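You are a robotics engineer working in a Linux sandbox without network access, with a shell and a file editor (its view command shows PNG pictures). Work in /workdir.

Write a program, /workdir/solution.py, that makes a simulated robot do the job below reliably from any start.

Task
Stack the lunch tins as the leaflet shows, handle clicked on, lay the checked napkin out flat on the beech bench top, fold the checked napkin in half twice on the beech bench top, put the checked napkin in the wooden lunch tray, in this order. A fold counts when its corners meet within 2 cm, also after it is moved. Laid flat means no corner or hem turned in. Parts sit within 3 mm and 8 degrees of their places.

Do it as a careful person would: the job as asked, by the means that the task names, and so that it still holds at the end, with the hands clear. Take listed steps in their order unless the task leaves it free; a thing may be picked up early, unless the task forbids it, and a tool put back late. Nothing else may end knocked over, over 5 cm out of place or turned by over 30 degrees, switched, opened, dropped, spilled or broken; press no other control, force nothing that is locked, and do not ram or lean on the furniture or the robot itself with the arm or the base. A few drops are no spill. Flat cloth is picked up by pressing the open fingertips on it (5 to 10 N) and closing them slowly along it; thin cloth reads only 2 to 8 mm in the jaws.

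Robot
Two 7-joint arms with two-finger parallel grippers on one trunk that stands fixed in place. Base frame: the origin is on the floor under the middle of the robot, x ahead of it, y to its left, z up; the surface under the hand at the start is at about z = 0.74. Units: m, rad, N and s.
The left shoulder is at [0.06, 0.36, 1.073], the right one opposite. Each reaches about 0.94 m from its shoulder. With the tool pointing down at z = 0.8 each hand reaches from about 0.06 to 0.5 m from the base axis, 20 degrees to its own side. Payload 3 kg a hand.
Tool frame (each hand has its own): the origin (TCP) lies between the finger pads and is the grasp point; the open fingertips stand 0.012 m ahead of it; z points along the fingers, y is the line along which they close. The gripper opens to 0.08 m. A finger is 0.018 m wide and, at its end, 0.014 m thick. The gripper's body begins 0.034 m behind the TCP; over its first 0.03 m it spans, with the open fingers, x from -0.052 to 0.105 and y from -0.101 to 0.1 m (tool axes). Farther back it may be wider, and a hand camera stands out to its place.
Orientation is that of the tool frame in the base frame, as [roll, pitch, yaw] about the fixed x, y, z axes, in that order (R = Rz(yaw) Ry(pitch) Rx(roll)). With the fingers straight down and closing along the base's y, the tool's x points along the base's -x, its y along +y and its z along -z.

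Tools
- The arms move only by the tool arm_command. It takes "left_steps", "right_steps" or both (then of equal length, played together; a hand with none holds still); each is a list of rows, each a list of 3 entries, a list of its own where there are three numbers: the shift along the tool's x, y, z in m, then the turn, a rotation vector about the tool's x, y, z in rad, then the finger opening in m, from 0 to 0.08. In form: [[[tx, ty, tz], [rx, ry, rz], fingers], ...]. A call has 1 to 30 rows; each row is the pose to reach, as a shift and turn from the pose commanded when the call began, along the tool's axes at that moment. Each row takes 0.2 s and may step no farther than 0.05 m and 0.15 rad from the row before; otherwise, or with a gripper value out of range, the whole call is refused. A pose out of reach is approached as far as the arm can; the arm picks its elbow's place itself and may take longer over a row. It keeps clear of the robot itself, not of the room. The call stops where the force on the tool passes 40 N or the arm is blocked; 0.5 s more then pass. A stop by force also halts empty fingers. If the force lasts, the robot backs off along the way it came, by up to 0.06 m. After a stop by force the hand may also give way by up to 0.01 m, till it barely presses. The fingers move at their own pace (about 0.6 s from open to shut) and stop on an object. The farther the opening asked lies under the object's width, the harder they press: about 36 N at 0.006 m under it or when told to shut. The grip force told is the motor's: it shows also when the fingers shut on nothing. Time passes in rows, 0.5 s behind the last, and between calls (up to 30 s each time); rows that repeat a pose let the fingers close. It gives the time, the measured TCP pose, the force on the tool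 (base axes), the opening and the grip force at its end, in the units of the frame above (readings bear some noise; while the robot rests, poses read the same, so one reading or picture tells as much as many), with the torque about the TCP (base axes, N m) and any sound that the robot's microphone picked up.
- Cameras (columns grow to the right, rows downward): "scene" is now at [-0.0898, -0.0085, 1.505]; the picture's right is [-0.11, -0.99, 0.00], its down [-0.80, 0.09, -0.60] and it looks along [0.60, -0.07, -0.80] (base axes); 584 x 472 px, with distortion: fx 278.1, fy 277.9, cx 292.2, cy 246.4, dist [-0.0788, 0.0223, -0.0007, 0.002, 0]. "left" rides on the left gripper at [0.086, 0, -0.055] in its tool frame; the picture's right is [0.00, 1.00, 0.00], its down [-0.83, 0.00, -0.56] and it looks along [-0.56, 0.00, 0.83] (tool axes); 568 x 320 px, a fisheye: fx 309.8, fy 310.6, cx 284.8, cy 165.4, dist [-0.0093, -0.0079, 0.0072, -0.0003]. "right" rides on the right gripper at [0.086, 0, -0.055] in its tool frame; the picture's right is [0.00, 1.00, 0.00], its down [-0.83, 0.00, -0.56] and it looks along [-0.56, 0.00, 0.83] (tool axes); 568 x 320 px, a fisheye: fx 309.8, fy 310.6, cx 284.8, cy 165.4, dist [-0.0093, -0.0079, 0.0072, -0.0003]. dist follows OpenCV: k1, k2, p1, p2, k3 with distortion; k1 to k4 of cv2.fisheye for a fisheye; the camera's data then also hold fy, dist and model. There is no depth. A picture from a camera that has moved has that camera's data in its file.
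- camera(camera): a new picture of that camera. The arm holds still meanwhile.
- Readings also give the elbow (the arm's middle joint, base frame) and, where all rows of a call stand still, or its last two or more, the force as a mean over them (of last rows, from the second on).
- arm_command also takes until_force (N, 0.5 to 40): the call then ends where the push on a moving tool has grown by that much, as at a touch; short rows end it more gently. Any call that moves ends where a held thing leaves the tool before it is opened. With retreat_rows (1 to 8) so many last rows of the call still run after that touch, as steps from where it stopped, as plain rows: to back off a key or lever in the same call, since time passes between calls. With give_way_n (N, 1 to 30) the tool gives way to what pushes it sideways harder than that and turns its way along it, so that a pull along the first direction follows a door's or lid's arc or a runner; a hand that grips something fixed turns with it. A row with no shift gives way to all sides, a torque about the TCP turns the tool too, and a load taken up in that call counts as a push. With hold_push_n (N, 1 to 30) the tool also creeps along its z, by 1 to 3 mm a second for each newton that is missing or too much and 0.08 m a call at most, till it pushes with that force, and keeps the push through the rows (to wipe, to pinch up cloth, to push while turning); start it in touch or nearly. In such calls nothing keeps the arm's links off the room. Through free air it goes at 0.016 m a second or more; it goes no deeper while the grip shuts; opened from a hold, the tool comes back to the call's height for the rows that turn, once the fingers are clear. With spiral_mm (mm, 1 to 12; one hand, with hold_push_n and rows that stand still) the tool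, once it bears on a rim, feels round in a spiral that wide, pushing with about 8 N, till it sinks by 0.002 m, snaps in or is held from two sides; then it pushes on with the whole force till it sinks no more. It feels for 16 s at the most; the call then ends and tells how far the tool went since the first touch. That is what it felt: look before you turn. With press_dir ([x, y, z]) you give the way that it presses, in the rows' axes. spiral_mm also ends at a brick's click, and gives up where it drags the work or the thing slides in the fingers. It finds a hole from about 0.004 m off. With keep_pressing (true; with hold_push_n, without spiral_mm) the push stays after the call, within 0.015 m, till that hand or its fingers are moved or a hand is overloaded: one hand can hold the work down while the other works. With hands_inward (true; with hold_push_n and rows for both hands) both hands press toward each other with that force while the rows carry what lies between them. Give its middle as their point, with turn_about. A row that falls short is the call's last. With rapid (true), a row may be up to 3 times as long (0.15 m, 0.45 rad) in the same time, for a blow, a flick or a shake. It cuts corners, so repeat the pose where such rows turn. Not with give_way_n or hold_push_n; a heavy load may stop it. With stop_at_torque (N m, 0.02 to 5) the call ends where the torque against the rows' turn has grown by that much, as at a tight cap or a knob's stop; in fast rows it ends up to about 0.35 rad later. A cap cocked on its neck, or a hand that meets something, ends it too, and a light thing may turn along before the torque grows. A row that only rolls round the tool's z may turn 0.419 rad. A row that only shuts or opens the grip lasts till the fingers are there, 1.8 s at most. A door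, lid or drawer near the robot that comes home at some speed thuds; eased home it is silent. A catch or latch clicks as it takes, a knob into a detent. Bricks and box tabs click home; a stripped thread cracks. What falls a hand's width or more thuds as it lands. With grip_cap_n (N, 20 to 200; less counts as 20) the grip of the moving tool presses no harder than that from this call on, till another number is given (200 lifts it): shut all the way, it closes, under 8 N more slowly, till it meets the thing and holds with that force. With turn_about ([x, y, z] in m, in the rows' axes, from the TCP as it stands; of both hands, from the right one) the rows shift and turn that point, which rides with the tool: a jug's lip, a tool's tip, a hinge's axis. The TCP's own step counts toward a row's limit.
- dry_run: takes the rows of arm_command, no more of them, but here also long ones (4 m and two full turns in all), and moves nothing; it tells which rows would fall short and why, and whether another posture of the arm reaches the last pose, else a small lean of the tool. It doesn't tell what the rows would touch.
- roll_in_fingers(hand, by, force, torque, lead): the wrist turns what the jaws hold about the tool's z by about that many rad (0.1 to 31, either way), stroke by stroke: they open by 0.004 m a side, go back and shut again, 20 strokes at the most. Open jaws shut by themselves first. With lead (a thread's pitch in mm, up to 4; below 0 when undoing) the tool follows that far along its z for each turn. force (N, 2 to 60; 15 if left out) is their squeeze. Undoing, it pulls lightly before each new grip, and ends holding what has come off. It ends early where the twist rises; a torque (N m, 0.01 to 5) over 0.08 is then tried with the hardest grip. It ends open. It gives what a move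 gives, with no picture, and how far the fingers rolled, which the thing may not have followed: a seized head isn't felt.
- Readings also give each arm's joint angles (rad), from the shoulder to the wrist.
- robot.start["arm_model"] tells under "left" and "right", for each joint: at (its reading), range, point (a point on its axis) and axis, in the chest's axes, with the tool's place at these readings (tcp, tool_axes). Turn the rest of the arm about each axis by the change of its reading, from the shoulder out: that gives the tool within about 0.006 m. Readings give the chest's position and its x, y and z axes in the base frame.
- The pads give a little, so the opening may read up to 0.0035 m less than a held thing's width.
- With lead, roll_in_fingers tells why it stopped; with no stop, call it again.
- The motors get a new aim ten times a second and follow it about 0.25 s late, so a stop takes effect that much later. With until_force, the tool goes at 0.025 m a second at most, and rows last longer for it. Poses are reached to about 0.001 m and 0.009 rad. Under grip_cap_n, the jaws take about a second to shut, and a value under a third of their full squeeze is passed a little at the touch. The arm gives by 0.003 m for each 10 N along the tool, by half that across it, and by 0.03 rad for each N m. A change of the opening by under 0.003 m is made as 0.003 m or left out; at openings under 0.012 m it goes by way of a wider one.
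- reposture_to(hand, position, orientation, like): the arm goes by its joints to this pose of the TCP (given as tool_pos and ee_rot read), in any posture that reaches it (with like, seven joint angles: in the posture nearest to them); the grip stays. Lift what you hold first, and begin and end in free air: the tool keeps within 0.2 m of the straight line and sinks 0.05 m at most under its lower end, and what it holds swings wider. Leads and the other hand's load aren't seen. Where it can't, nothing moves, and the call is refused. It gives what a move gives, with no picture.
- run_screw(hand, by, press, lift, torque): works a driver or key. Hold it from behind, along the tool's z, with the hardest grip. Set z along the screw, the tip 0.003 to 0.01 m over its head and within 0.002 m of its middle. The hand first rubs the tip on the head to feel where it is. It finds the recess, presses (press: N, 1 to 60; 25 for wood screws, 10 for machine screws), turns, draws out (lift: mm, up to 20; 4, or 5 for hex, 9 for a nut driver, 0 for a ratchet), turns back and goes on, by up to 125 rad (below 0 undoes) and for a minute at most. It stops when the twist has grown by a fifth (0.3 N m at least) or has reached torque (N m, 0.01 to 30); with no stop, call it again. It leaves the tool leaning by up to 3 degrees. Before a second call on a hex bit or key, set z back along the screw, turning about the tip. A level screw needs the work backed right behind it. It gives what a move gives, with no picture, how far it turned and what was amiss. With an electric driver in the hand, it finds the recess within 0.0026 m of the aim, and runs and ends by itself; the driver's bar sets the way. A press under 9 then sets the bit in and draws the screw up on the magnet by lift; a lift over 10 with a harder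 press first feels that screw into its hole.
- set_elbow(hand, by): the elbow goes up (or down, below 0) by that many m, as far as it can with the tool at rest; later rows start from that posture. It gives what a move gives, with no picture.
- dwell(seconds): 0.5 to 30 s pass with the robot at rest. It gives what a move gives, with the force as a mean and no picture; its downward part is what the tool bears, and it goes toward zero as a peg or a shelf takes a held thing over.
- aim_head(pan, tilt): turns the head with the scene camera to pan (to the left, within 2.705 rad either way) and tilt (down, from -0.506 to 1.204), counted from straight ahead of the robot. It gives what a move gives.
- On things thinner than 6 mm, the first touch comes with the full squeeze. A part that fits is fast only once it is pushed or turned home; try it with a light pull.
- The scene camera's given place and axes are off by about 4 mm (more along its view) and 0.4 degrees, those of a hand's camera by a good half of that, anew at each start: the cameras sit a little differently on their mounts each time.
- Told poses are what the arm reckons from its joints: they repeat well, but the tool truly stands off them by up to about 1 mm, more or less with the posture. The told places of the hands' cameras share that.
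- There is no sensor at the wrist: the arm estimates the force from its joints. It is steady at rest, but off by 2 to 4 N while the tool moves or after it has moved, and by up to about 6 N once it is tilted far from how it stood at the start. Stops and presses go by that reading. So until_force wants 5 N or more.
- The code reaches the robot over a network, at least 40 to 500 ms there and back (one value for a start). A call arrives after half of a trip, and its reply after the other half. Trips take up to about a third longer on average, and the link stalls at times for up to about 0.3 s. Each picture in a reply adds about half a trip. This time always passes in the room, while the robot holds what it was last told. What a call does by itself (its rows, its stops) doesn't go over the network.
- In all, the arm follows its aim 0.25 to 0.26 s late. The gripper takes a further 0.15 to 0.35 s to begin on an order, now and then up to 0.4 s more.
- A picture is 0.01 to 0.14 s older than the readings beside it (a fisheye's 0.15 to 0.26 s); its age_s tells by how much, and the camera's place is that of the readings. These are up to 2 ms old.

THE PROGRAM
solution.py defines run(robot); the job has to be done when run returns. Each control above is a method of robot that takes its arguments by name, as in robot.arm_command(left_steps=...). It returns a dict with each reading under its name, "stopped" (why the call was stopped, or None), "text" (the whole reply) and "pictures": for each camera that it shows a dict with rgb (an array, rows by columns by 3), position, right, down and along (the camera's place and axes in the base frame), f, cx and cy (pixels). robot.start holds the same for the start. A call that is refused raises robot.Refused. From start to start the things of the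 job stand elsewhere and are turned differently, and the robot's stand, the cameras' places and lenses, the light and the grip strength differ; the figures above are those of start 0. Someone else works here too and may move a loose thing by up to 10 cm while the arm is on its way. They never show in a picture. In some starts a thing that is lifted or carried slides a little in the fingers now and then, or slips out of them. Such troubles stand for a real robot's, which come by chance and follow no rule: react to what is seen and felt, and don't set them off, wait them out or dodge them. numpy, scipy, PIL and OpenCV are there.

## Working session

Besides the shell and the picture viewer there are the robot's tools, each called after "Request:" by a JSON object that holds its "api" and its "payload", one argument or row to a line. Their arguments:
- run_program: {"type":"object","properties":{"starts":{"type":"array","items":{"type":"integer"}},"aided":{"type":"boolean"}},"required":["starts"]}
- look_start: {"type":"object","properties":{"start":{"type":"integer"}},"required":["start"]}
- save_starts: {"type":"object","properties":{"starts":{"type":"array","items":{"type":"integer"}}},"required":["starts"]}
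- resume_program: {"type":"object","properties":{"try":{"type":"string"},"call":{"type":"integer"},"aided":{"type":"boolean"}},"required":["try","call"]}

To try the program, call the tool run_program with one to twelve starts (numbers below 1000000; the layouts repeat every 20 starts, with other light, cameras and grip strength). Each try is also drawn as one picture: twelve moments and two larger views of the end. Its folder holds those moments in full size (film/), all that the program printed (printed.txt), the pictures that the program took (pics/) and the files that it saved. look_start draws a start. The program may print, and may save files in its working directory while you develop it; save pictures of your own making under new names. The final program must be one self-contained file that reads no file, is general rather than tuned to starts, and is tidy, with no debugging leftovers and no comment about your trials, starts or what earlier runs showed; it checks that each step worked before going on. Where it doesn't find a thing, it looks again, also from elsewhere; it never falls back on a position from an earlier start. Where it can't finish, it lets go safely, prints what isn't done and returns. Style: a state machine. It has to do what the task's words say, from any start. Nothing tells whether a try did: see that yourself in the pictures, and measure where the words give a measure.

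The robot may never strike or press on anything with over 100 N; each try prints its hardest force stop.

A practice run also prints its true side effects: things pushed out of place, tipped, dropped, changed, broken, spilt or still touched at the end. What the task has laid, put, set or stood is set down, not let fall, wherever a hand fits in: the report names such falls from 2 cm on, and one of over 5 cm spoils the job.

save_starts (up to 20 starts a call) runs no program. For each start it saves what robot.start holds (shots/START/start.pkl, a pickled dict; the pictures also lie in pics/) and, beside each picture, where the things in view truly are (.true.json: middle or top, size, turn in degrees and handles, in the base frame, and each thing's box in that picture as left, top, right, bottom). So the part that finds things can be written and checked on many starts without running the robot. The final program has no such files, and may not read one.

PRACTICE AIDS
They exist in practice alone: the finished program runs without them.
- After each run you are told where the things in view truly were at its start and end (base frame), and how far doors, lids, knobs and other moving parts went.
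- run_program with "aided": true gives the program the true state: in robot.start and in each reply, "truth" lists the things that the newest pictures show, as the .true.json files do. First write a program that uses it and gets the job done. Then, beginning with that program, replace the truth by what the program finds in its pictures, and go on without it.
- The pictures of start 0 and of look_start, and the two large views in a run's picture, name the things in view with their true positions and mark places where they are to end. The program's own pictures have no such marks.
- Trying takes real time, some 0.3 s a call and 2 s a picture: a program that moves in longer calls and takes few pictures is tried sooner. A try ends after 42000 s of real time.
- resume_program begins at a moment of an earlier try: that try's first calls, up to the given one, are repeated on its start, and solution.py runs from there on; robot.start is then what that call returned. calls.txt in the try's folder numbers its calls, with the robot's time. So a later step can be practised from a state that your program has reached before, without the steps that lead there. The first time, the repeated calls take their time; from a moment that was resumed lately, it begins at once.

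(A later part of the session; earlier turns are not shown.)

```bash
cd /workdir; ls; ls dev; wc -l dev/p[0-9]*.py
```

```text
__pycache__
dev
pics
runs
shots
solution.py
start0
a.png
b.png
build.sh
dbg.py
exp1.py
last.sh
layouts.py
lg.sh
lib0.py
m.py
mont.png
mont.py
old_p6_v1.py
old_p7_v2.py
p1_core.py
p2_arms.py
p3_room.py
p4_partsee.py
p5_tins.py
p6_clothsee.py
p7_napkin.py
p8_tray.py
p9_job.py
t_bias.py
t_d.py
t_dims.py
t_find.py
t_fit.py
t_h2.py
t_handle.py
t_heap.py
t_held.py
t_hem.py
t_leaf.py
t_plan.py
t_plan2.py
t_raw.py
t_room.py
t_seg.py
t_show.py
t_show2.py
t_sv.py
t_tray.py
t_z.py
tl.py
vis.py
x_all.py
x_cloth2.py
x_cloth3.py
x_f1.py
x_f2.py
x_f3.py
x_f4.py
x_f5.py
x_f6.py
x_k1.py
x_lib.py
x_nap.py
x_r1.py
x_survey.py
x_t1.py
x_t2.py
  250 dev/p1_core.py
   99 dev/p2_arms.py
  117 dev/p3_room.py
  208 dev/p4_partsee.py
  281 dev/p5_tins.py
  171 dev/p6_clothsee.py
  548 dev/p7_napkin.py
   73 dev/p8_tray.py
  114 dev/p9_job.py
 1861 total
```

```bash
cd /workdir; cat dev/p1_core.py dev/p2_arms.py
```

```text
"""Stack the lunch tins, then flatten the napkin, fold it twice and put it in the tray."""
from contextlib import suppress
from dataclasses import dataclass, replace
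from itertools import combinations, product

import cv2
import numpy as np
from scipy import ndimage, optimize
from scipy.spatial.transform import Rotation

HANDS = ("left", "right")
SIDE = {"left": 1.0, "right": -1.0}
SHOULDER = {hand: np.array([0.06, 0.36 * SIDE[hand], 1.073]) for hand in HANDS}
BENCH_Z = 0.74
FINGERTIP = 0.0125
OPEN = 0.08
CAMERA_AT = np.array([0.086, 0.0, -0.055])
CAMERA_ALONG = np.array([-0.56, 0.0, 0.83]) / np.hypot(0.56, 0.83)
UP = np.array([0.0, 0.0, 1.0])


class Trouble(Exception):
    """A step did not work."""


# ---------------------------------------------------------------- geometry

def vec(*parts):
    return np.hstack(parts).astype(float)


def unit(v):
    return np.asarray(v, float) / (np.linalg.norm(v) + 1e-12)


def dist(a, b):
    return float(np.linalg.norm(np.subtract(a, b)))


def heading(angle):
    return np.array([np.cos(angle), np.sin(angle)])


def bearing(v):
    return float(np.arctan2(v[1], v[0]))


def across(v):
    return np.array([-v[1], v[0]])


def nearest_angle(angle, wish, period=np.pi):
    """The angle plus whole periods that lies nearest to the wished one."""
    return wish + (angle - wish + period / 2) % period - period / 2


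def turn(rotvec):
    return cv2.Rodrigues(np.asarray(rotvec, float))[0]


def fit_line(points):
    """A point on the best straight line through the points, and its direction."""
    middle = points.mean(0)
    return middle, np.linalg.svd(points - middle, full_matrices=False)[2][0]


def crossing(first, second):
    normals = np.array([across(first[1]), across(second[1])])
    return np.linalg.lstsq(normals, [normals[0] @ first[0], normals[1] @ second[0]], rcond=None)[0]


def best(options, margin, enough=0.02):
    """The first option that has enough margin, else the one with most, and its margin."""
    rated = []
    for option in options:
        rated.append((option, margin(option)))
        if rated[-1][1] >= enough:
            break
    if not rated:
        raise Trouble("there is no way to do it")
    return max(rated, key=lambda entry: entry[1])


@dataclass(frozen=True)
class Pose:
    """A tool pose: fingers down with the camera facing yaw, then leaned by a level rotation vector."""
    point: np.ndarray
    yaw: float
    opening: float = OPEN
    lean: tuple = (0.0, 0.0)

    @property
    def axes(self):
        return turn(vec(self.lean, 0)) @ turn(UP * self.yaw) @ np.diag([-1.0, 1.0, -1.0])

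    @property
    def flange(self):
        return self.point - 0.21 * self.axes[:, 2]

    def but(self, **changes):
        return replace(self, **changes)

    def shifted(self, x=0.0, y=0.0, z=0.0):
        return self.but(point=self.point + (x, y, z))

    def at_height(self, z):
        return self.but(point=vec(self.point[:2], z))

    def pitched(self, angle):
        """Leaned about the line of the jaws; above 0 the fingertips swing the way the camera faces."""
        return self.but(lean=self.lean - angle * across(heading(self.yaw)))

    def toward(self, goal, share):
        return Pose(self.point + (goal.point - self.point) * share, self.yaw + (goal.yaw - self.yaw) * share,
                    goal.opening, self.lean + np.subtract(goal.lean, self.lean) * share)

    def reach(self, hand):
        """How far the arm, with its elbow up, stays from being too folded or too stretched."""
        fingers, flange = self.axes[:, 2], self.flange - SHOULDER[hand]
        along = flange @ fingers
        span = np.hypot(along, np.linalg.norm(flange - along * fingers) - 0.088)
        return min(span - 0.275, 0.71 - span)

    def within_reach(self, hand, most=0.7):
        """Leaned toward or away from the shoulder no more than the arm needs."""
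        hinge = across(unit((self.point - SHOULDER[hand])[:2]))
        angles = sorted(np.arange(-most, most + 0.01, 0.05), key=abs)
        leaned = (self.but(lean=self.lean + hinge * angle) for angle in [0.0] + angles)
        return best(leaned, lambda pose: pose.reach(hand), 0.01)[0]


def pair(middle, angle, span, z, opening=0.0, pitch=0.0, twist=0.0):
    """Poses of both hands on a line that runs from right to left at an angle, cameras outward; twist turns the right."""
    left, right = (Pose(vec(middle + SIDE[hand] * heading(angle) * span / 2, z), angle - np.pi * (hand == "left"),
                        opening).pitched(pitch) for hand in HANDS)
    return {"left": left, "right": right.but(yaw=angle + twist)}


def arm_gap(poses):
    """How far, seen from above, each wrist stays from the other forearm."""
    gaps = []
    for hand, other in (HANDS, HANDS[::-1]):
        arm, wrist = ((poses[h].flange - SHOULDER[other])[:2] for h in (other, hand))
        gaps.append(dist(wrist, unit(arm) * np.clip(wrist @ unit(arm), 0, np.linalg.norm(arm) - 0.088)))
    return min(gaps) - 0.165


def viewpoint(target, distance, yaw, slant=0.0, opening=OPEN):
    """The pose from which the hand's camera looks at a point, slanted forward from straight down."""
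    pose = Pose(np.zeros(3), yaw, opening).pitched(slant - np.arctan2(-CAMERA_ALONG[0], CAMERA_ALONG[2]))
    return pose.but(point=target - pose.axes @ (CAMERA_AT + CAMERA_ALONG * distance))


def easy_yaw(hand, yaw):
    """Of two opposite ways to hold the hand, the one that suits its wrist."""
    return nearest_angle(yaw, -SIDE[hand] * 0.8)


# ---------------------------------------------------------------- pictures

class View:
    """One picture with its camera model."""

    def __init__(self, picture):
        self.rgb = np.asarray(picture["rgb"])
        self.place = np.array(picture["position"], float)
        u, _, vt = np.linalg.svd(np.array([picture[k] for k in ("right", "down", "along")], float))
        self.axes = u @ vt
        self.focal = np.array([picture["f"], picture.get("fy", picture["f"])])
        self.centre = np.array([picture["cx"], picture["cy"]])
        self.lens = np.array(picture["dist"], float)
        self.fisheye = picture["model"] == "fisheye"
        self.clear = np.ones(self.rgb.shape[:2], np.float32)

    def hide(self, points):
        """Leave out the part of the picture that a solid with these outer points covers."""
        cv2.fillConvexPoly(self.clear, cv2.convexHull(np.int32(self.project(points))), 0)

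    def hide_fingers(self, point, axes, opening):
        for side in (-1, 1):
            outline = [[x, side * (opening / 2 + y), z] for x in (-0.013, 0.013)
                       for y, z in ((-0.002, 0.014), (0.017, 0.014), (0.05, -0.03), (0.0, -0.03))]
            self.hide(point + np.array(outline) @ axes.T)

    def project(self, points):
        """Pixels of points in the base frame."""
        q = (np.asarray(points, float) - self.place) @ self.axes.T
        k = self.lens
        if self.fisheye:
            r = np.hypot(q[..., 0], q[..., 1]) + 1e-12
            t = np.arctan2(r, q[..., 2])
            xy = q[..., :2] * (t * np.polyval([*k[::-1], 1], t * t) / r)[..., None]
        else:
            x, y = np.moveaxis(np.clip(q[..., :2] / np.maximum(q[..., 2:], 1e-3), -2, 2), -1, 0)
            r2 = x * x + y * y
            g = np.polyval([k[4], k[1], k[0], 1], r2)
            xy = np.stack([x * g + 2 * k[2] * x * y + k[3] * (r2 + 2 * x * x),
                           y * g + k[2] * (r2 + 2 * y * y) + 2 * k[3] * x * y], -1)
        return xy * self.focal + self.centre

    def sample(self, points, image=None):
        """The picture's values at a two-dimensional array of points."""
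        uv = self.project(points).astype(np.float32)
        return cv2.remap(self.rgb if image is None else image, uv[..., 0], uv[..., 1], cv2.INTER_LINEAR)


class Plan:
    """A picture redrawn as a map of one level plane; rows run along x, columns along y."""

    def __init__(self, view, middle, half, z, cell):
        steps = np.arange(-round(half / cell), round(half / cell) + 1) * cell
        self.origin, self.cell, self.z = np.asarray(middle[:2]) + steps[0], cell, z
        self.xy = np.stack(np.meshgrid(middle[0] + steps, middle[1] + steps, indexing="ij"), -1)
        points = np.dstack([self.xy, np.full(self.xy.shape[:2], z)])
        self.rgb = view.sample(points).astype(np.float32)
        self.seen = view.sample(points, view.clear) > 0.99

    def place(self, index):
        return self.origin + np.asarray(index, float) * self.cell

    def at(self, image, xy):
        """Values of a map-sized image at places."""
        index = np.moveaxis((np.asarray(xy) - self.origin) / self.cell, -1, 0)
        return ndimage.map_coordinates(image.astype(np.float32), index, order=1)

    def grown(self, mask, by):
        """The mask grown by a distance, or shrunk where that is below 0."""
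        if by < 0:
            return ~self.grown(~mask, -by)
        return cv2.distanceTransform((~mask).astype(np.uint8), cv2.DIST_L2, 5) * self.cell <= by

    def closed(self, mask, by):
        return self.grown(self.grown(mask, by), -by)

    def opened(self, mask, by):
        return self.grown(self.grown(mask, -by), by)


def chroma(rgb):
    """How much redder than green and how much greener than blue the colours are, as logarithms."""
    r, g, b = np.moveaxis(np.log(rgb + 6.0), -1, 0)
    return r - g, g - b


def largest_patch(mask, weight=None):
    labels, count = ndimage.label(mask)
    if not count:
        return mask
    sizes = ndimage.sum(mask if weight is None else weight, labels, range(1, count + 1))
    return labels == 1 + int(np.argmax(sizes))


# ---------------------------------------------------------------- the arms

class Arms:
    """Moves the hands through poses and keeps track of what they were last told."""

    def __init__(self, robot):
        self.robot = robot
        self.reading = robot.start
        self.heard = ""
        self.pose = {h: Pose(np.zeros(3), -SIDE[h] * 1.2, min(max(self.width(h), 0.0), OPEN)) for h in HANDS}
        self.pose = {h: self.measured(h) for h in HANDS}

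    def width(self, hand):
        return self.reading[hand + "_gripper_width"]

    def force(self, hand):
        return np.array(self.reading[hand + "_wrist_force"])

    def measured(self, hand):
        axes = Rotation.from_euler("xyz", self.reading[hand + "_ee_rot"]).as_matrix()
        lean = unit(np.cross(-UP, axes[:, 2])) * np.arccos(np.clip(-axes[2, 2], -1, 1))
        yaw = nearest_angle(bearing(-(turn(-lean) @ axes)[:, 0]), self.pose[hand].yaw, 2 * np.pi)
        return Pose(np.array(self.reading[hand + "_tool_pos"], float), yaw, self.pose[hand].opening, lean[:2])

    def play(self, rows, **options):
        """Send poses of 0.2 s each; returns why the robot stopped early, or None."""
        for first in range(0, len(next(iter(rows.values()))), 30):
            steps = {}
            for hand, poses in rows.items():
                origin, back = self.pose[hand].point, self.pose[hand].axes.T
                steps[hand + "_steps"] = [
                    [(back @ (p.point - origin)).tolist(), Rotation.from_matrix(back @ p.axes).as_rotvec().tolist(),
                     float(p.opening)] for p in poses[first:first + 30]]
            self.reading = self.robot.arm_command(**steps, **options)
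            self.heard += self.reading["text"].partition("heard:")[2]
            stopped = self.reading["stopped"]
            for hand, poses in rows.items():
                self.pose[hand] = poses[first:first + 30][-1]
                if stopped or "hold_push_n" in options or "give_way_n" in options:
                    self.pose[hand] = self.measured(hand)
            if stopped:
                return stopped
        return None

    def rows(self, routes, speed):
        """Cut routes with equal numbers of waypoints into rows that the hands play together."""
        rows = {hand: [] for hand in routes}
        last = {hand: self.pose[hand] for hand in routes}
        for goals in zip(*routes.values()):
            goals = dict(zip(routes, goals))
            need = max(max(dist(last[h].point, g.point) / (0.2 * speed),
                           (abs(g.yaw - last[h].yaw) + dist(g.lean, last[h].lean)) / 0.14) for h, g in goals.items())
            count = max(int(np.ceil(need - 1e-6)), 1)
            for hand, goal in goals.items():
                rows[hand] += [last[hand].toward(goal, (k + 1) / count) for k in range(count)]
            last = goals
        return rows

    def follow(self, routes, speed=0.24, ease=0, leeway=0.02, **options):
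        """Move hands along waypoints, the last stretch in at least ease rows; any stop on the way is trouble."""
        routes = {hand: list(route) for hand, route in routes.items()}
        for hand, route in routes.items():
            before = ([self.pose[hand]] + route)[-2]
            route[-1:-1] = [before.toward(route[-1], k / ease) for k in range(1, ease)]
        stopped = self.play(self.rows(routes, speed), **options)
        if stopped:
            raise Trouble(stopped)
        for hand in routes:
            short = dist(self.measured(hand).point, self.pose[hand].point)
            if short > 0.02:
                self.pose[hand] = self.measured(hand)
            if short > leeway:
                raise Trouble(f"the {hand} hand fell short")

    def go(self, hand, *route, **options):
        self.follow({hand: route}, **options)

    def look(self, camera):
        view = View(self.robot.camera(camera=camera)["pictures"][camera])
        if camera in HANDS:
            pose = self.measured(camera)
            view.hide_fingers(pose.point, pose.axes, self.width(camera))
        return view

    def travel(self, goals, room, **options):
        """Up, across and down to poses, high enough to pass over whatever stands in the way."""
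        if all(dist(self.pose[hand].point, goal.point) < 0.1 for hand, goal in goals.items()):
            return self.follow({hand: [goal] for hand, goal in goals.items()}, **options)
        for height in (0.85, 0.98, 1.1):
            routes = {}
            for hand, goal in goals.items():
                ends = self.pose[hand], goal
                routes[hand] = [p.at_height(max(p.point[2], height)).within_reach(hand) for p in ends] + [goal]
            if all(room.clearance(a.toward(b, share)) > 0.025
                   for a, b, _ in routes.values() for share in np.linspace(0.1, 0.9, 9)):
                break
        self.follow(routes, **options)
```

```bash
cd /workdir; cat dev/p5_tins.py
```

```text
# ---------------------------------------------------------------- stacking the tins

CARRY_Z = 0.97


@dataclass(frozen=True)
class Part:
    """How a part looks and is held; its frame is foot above the board when it lies there, and level when stacked."""
    name: str
    shape: np.ndarray
    foot: float
    level: float
    hold: tuple
    opening: float
    thickness: float


GREEN = Part("green", TIN, 0.04, 0.04, (0, 0.0467, -0.007), 0.026, 0.0036)
YELLOW = replace(GREEN, name="yellow", foot=0.045, level=0.08)
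RED = replace(YELLOW, name="red", level=0.12)
COVER = Part("lid", LID, 0.009, 0.123, (0, 0, 0.018), 0.04, 0.017)
GRIP = Part("handle", HANDLE, 0.016, 0.162, (0, 0, -0.001), 0.045, 0.017)
PARTS = GREEN, YELLOW, RED, COVER, GRIP


class Tins:
    """Builds the stack on the carrier with the left hand."""

    def __init__(self, arms, room):
        self.arms, self.room = arms, room
        self.furniture = room.posts
        self.top = 0
        self.base = None
        self.clicked = False
        self.rough = {}
        self.misses = []
        self.carrying = None

    # ------------------------------------------------------------ looking

    def fly(self, pose):
        """Up to a safe height, across and down."""
        ends = self.arms.pose["left"], pose
        high = [self.outward(p.at_height(max(p.point[2], CARRY_Z))) for p in ends]
        self.arms.go("left", ends[0].shifted(z=0.05 * (ends[0].point[2] < 0.9)), *high, pose)

    @staticmethod
    def outward(pose):
        """The pose moved away from the shoulder as far as the arm needs to be at ease."""
        way = (pose.point - SHOULDER["left"])[:2]
        return pose.shifted(*unit(way) * max(0.34 - np.linalg.norm(way), 0))

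    def look_from(self, pose):
        self.fly(self.outward(pose.but(opening=OPEN)))
        return Edges(self.arms.look("left"))

    def find(self, edges, part, near, half, stacked=False):
        """A part that lies loose, or on top of the stack, round a place; tins go by colour unless the place is narrow."""
        z = BOARD_Z + (part.level if stacked else part.foot)
        if part is COVER:
            found = find_lids(edges, near, half + 0.03, z)
        elif part is GRIP:
            found = find_handles(edges, near, half + 0.07, z)
        else:
            found = [rim for rim in find_rims(edges, near, half + 0.06, z)
                     if half < 0.05 or wall_colour(edges.view, rim) == part.name]
        others = self.furniture if stacked else self.room.posts
        found = [frame for frame in found if dist(frame.point[:2], near) < half and abs(frame.point[2] - z) < 0.019
                 and np.linalg.norm(others[:, :2] - frame.point[:2], axis=1).min(initial=1) > 0.03]
        if not found:
            return None
        frame = min(found, key=lambda frame: sum(dist(frame.point, miss) < 0.02 for miss in self.misses))
        if part is GRIP or part is COVER and not stacked:
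            return frame
        marks = rods(part.level) if stacked else EYELETS
        unmoved = stacked and self.base and dist(frame.point[:2], self.base.point[:2]) < 0.005
        frame = Frame(frame.point, self.base.axes) if unmoved else edges.turned(marks, frame)
        return edges.fit(np.vstack([LID if part is COVER else RIM, marks]), frame, STANDING, 3)

    def search(self, parts, stacked=False):
        """Look over the board from one side after another till one of the parts shows."""
        board = self.room.board.centre
        for yaw, back in ((-1.57, 0.19), (-2.6, 0.1), (-0.4, 0.1), (-1.57, 0.05)):
            edges = self.look_from(Pose(vec(board - heading(yaw) * back + (0.03, 0), 1.07), yaw))
            self.rough = {part.name: self.find(edges, part, board, 0.38) for part in PARTS[self.top + 1:]}
            for part in parts:
                frame = self.find(edges, part, board, 0.38, True) if stacked else self.rough.pop(part.name)
                if frame:
                    return frame
        raise Trouble(f"the {parts[-1].name} part is not to be seen")

    def survey(self):
        """Find the stack and see how far it has grown, with the camera turned as it is when a part is put on."""
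        tops = range(min(self.top + 1, len(PARTS) - 1) if self.base else 0, -1, -1)
        for attempt in range(4):
            place = self.base if self.base and not attempt else self.search([PARTS[k] for k in tops], True)
            yaw = nearest_angle(place.yaw, -np.pi / 2)
            edges = self.look_from(self.grip(RED, place, yaw).at_height(max(0.96, BOARD_Z + PARTS[tops[0]].level + 0.07)))
            for top in tops:
                frame = self.find(edges, PARTS[top], place.point[:2], 0.03, True)
                if frame:
                    self.top, self.base = top, frame.moved(-UP * PARTS[top].level, np.zeros(3))
                    posts = [vec(end[:2], 0.008, BOARD_Z + ROD_TOP + 0.005) for end in self.base.place(RODS)]
                    posts.append(vec(frame.point[:2], TIN_RADIUS, BOARD_Z + PARTS[top].level + 0.003))
                    self.room.posts = np.vstack([self.furniture, *posts])
                    log('  survey', top, self.base.point * 1000, np.degrees(self.base.yaw))
                    return
        raise Trouble("the stack is not to be seen")

    def locate(self, part):
        """A loose part as seen from close by, and the edges in that picture."""
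        for _ in range(4):
            rough = self.rough.pop(part.name, None) or self.search([part])
            over = self.easiest_grip(part, rough)
            edges = self.look_from(over.at_height(0.9 if self.room.clearance(over.at_height(0.9)) > 0.03 else 0.94))
            frame = self.find(edges, part, rough.point[:2], 0.03)
            if frame:
                log('  located', part.name, frame.point * 1000, np.degrees(frame.yaw), np.degrees(over.yaw))
                return frame, edges
            self.misses.append(rough.point)
        raise Trouble(f"the {part.name} part does not stay in view")

    @staticmethod
    def in_hand(edges, part, expected):
        """The held part's frame, or None if it has slid too far."""
        shape = part.shape
        if shape is TIN:
            foot = ring(-0.0395 * UP, TIN_RADIUS, 0, 0, 120)
            eye = (edges.view.place - expected.point) @ expected.axes
            shape = np.vstack([TIN, foot[foot[:, :2] @ eye[:2] > TIN_RADIUS ** 2]])
        starts = [expected.moved(expected.axes @ (x, 0, z), np.zeros(3))
                  for x, z in ((0, 0), (-0.004, 0), (0.004, 0), (0, -0.004), (0, 0.004))]
        held = max((edges.fit(shape, start, HELD, 10) for start in starts), key=lambda frame: edges.strength(shape, frame))
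        log('  held', (held.point - expected.point) * 1000, np.degrees(Rotation.from_matrix(held.axes @ expected.axes.T).as_rotvec()), edges.strength(shape, held))
        return held if edges.strength(shape, held) > 0.42 and held.axes[2, 2] > np.cos(0.1) else None

    def stack_stands_below(self, edges, part, held):
        """Whether the stack still shows in its place behind the held part."""
        half = (0.064, 0.011, 0) if part is GRIP else (0.05, 0.05, 0)
        rim = ring(0, 1, 0, 0, 24)[:, :3] * half
        edges.view.hide(held.place(np.vstack([rim, rim - UP * part.foot])))
        top = PARTS[self.top]
        shape = np.vstack([LID if top is COVER else RIM, rods(top.level)])
        expected = self.base.moved(UP * top.level, np.zeros(3))
        seen = edges.fit(shape, expected, (0.02, 0.02, 1e-5, 1e-5, 1e-5, 0.02), 4)
        log('  below', (seen.point - expected.point) * 1000, edges.strength(shape, seen))
        return edges.strength(shape, seen) > 0.35 and dist(seen.point, expected.point) < 0.004

    # ------------------------------------------------------------ moving parts

    @staticmethod
    def grip(part, frame, yaw):
        """The pose in which the hand holds a part."""
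        return Pose(upright(frame.point[:2], frame.point[2], yaw).place(part.hold), yaw, part.opening)

    def easiest_grip(self, part, frame):
        yaw = nearest_angle(frame.yaw, -np.pi / 2)
        yaws = -np.pi / 2 + np.array([0, -0.6, -1.2, -1.6, 0.6, 1.2, 2, 3]) if part is COVER else (yaw, yaw + np.pi)
        return best((self.grip(part, frame, yaw) for yaw in yaws),
                    lambda grip: min(self.room.clearance(grip), self.room.ease({"left": grip}) + 0.05), 0.015)[0]

    def holds(self, part):
        return self.arms.pose["left"].opening == 0 and abs(self.arms.width("left") - part.thickness) < 0.0015 + 0.15 * part.thickness

    def lower(self, pose, z, force=7):
        """Down till the hand meets something; gives the height where it did, or that of the end of the way."""
        self.arms.play(self.arms.rows({"left": [pose.at_height(z)]}, 0.05), until_force=force)
        return self.arms.measured("left").point[2]

    def let_go(self, part):
        pose = self.arms.pose["left"].but(opening=part.thickness + 0.016)
        self.arms.play({"left": [pose] * 3})
        self.carrying = None
        self.arms.go("left", pose.shifted(z=0.015), pose.shifted(z=0.05))

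    def pick(self, part, frame):
        """Take a part; gives its frame in the jaws, or None."""
        arms = self.arms
        grip = self.easiest_grip(part, frame).at_height(BOARD_Z + part.foot + part.hold[2])
        arms.go("left", grip.shifted(z=0.045), grip.shifted(z=0.024))
        on_bench = self.room.board.gap(frame.point[:2]) > -0.04 and (part is GRIP or frame.point[2] < BOARD_Z + part.foot - 0.006)
        z = self.lower(grip, grip.point[2] - (BOARD_Z - BENCH_Z) * on_bench, 8)
        if z > grip.point[2] + 0.004:
            arms.go("left", grip.shifted(z=0.05))
            return None
        grip = grip.at_height(z + 0.0025 * bool(arms.reading["stopped"]))
        arms.play({"left": [grip, grip.but(opening=0.0)]}, grip_cap_n=60)
        log('  jaws', arms.width("left"), z)
        if not self.holds(part):
            self.let_go(part)
            return None
        self.carrying = part, grip
        pose = arms.measured("left")
        return upright(pose.point[:2], pose.point[2], pose.yaw).moved(-turn(UP * pose.yaw) @ part.hold, np.zeros(3))

    def set_down(self):
        """Put what the hand has back where it came from, the handle on a free place of the board."""
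        part, grip = self.carrying
        if self.holds(part):
            if part is GRIP:
                board = self.room.board.centre
                place = vec(board + 0.07 * unit(board - self.base.point[:2]), BOARD_Z + part.foot + part.hold[2])
                grip = Pose(place, nearest_angle(self.room.board.yaw + np.pi / 2, -np.pi / 2))
            grip = grip.but(opening=0.0)
            self.fly(grip.shifted(z=0.03))
            self.lower(grip, grip.point[2] - 0.015, 8)
            self.rough[part.name] = upright(grip.point[:2], grip.point[2], grip.yaw).moved(-turn(UP * grip.yaw) @ part.hold, np.zeros(3))
        self.let_go(part)

    def roll_handle(self):
        """Tip the handle that was just set down over by a quarter turn, with a fingertip on its edge."""
        pose = self.arms.pose["left"].but(opening=0.0)
        way = across(heading(pose.yaw)) * ROLL
        start = pose.shifted(*way * 0.016).at_height(BOARD_Z + 0.018 + FINGERTIP)
        self.arms.go("left", start.shifted(z=0.03), start.shifted(z=0.03), start.shifted(z=0.03), start.shifted(z=0.008))
        start = start.at_height(self.lower(start, start.point[2] - 0.005, 5))
        arc = [start.shifted(*way * (0.006 + 0.019 * np.sin(a)), 0.019 * np.cos(a) - 0.0187) for a in np.linspace(-0.32, 1.1, 12)]
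        self.arms.go("left", *arc, arc[-1].shifted(*way * 0.01, 0.04))

    def over_seat(self, part, held):
        """The pose of the hand that puts the held part upright on its seat."""
        pose = self.arms.measured("left")
        twist = nearest_angle(self.base.yaw, -np.pi / 2) - pose.yaw
        if part is not COVER:
            twist = nearest_angle(self.base.yaw - held.yaw, twist)
        goal = pose.but(yaw=pose.yaw + twist, lean=(0.0, 0.0), opening=0.0)
        goal = goal.but(lean=np.cross(held.carried(pose, goal).axes[:, 2], UP)[:2])
        return goal.shifted(*self.base.point + UP * part.level - held.carried(pose, goal).point)

    def click_on(self):
        """Press the handle home."""
        arms = self.arms
        arms.play({"left": [arms.pose["left"]] * 8}, hold_push_n=28)
        if "snap" not in arms.heard:
            arms.play({"left": [arms.pose["left"]] * 10}, hold_push_n=30)
        self.clicked = "snap" in arms.heard
        log('  click', arms.heard, arms.measured("left").point[2], arms.force("left"))

    def put_on(self, part, held):
        """Bring the held part over the stack, see how it sits in the jaws, and lower it; tells whether it went home."""
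        arms = self.arms
        clear = ROD_TOP + 0.012 + part.foot - part.level
        for attempt in range(3):
            before, over = arms.measured("left"), self.over_seat(part, held).shifted(z=clear)
            if attempt:
                arms.go("left", arms.pose["left"].at_height(over.point[2]), speed=0.06)
            else:
                self.fly(over)
            edges = Edges(arms.look("left"))
            held = self.holds(part) and self.in_hand(edges, part, held.carried(before, arms.measured("left")))
            if not held or not self.stack_stands_below(edges, part, held):
                return False
            before, seat = arms.measured("left"), self.over_seat(part, held)
            entry = seat.shifted(z=max(ROD_TOP + 0.02 - part.level, 0.018) if part is not COVER else 0.02)
            arms.go("left", seat.shifted(z=clear), entry, entry)
            arms.heard = ""
            z = self.lower(seat, seat.point[2] - 0.005)
            log('  down', (z - seat.point[2]) * 1000)
            if arms.reading["stopped"] and abs(z - seat.point[2]) < 0.003 and self.holds(part):
                if part is GRIP:
                    self.click_on()
                self.let_go(part)
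                return True
            held = held.carried(before, arms.measured("left"))
        arms.go("left", arms.pose["left"].at_height(over.point[2]), speed=0.06)
        return False

    def add(self):
        """One try at putting the next part on the stack."""
        part = PARTS[self.top + 1]
        frame, edges = self.locate(part)
        held = self.pick(part, frame)
        if not held:
            self.misses.append(frame.point)
        elif part is GRIP and not shows_holes(edges.view, frame):
            self.set_down()
            self.roll_handle()
        elif not self.put_on(part, held):
            self.set_down()
```

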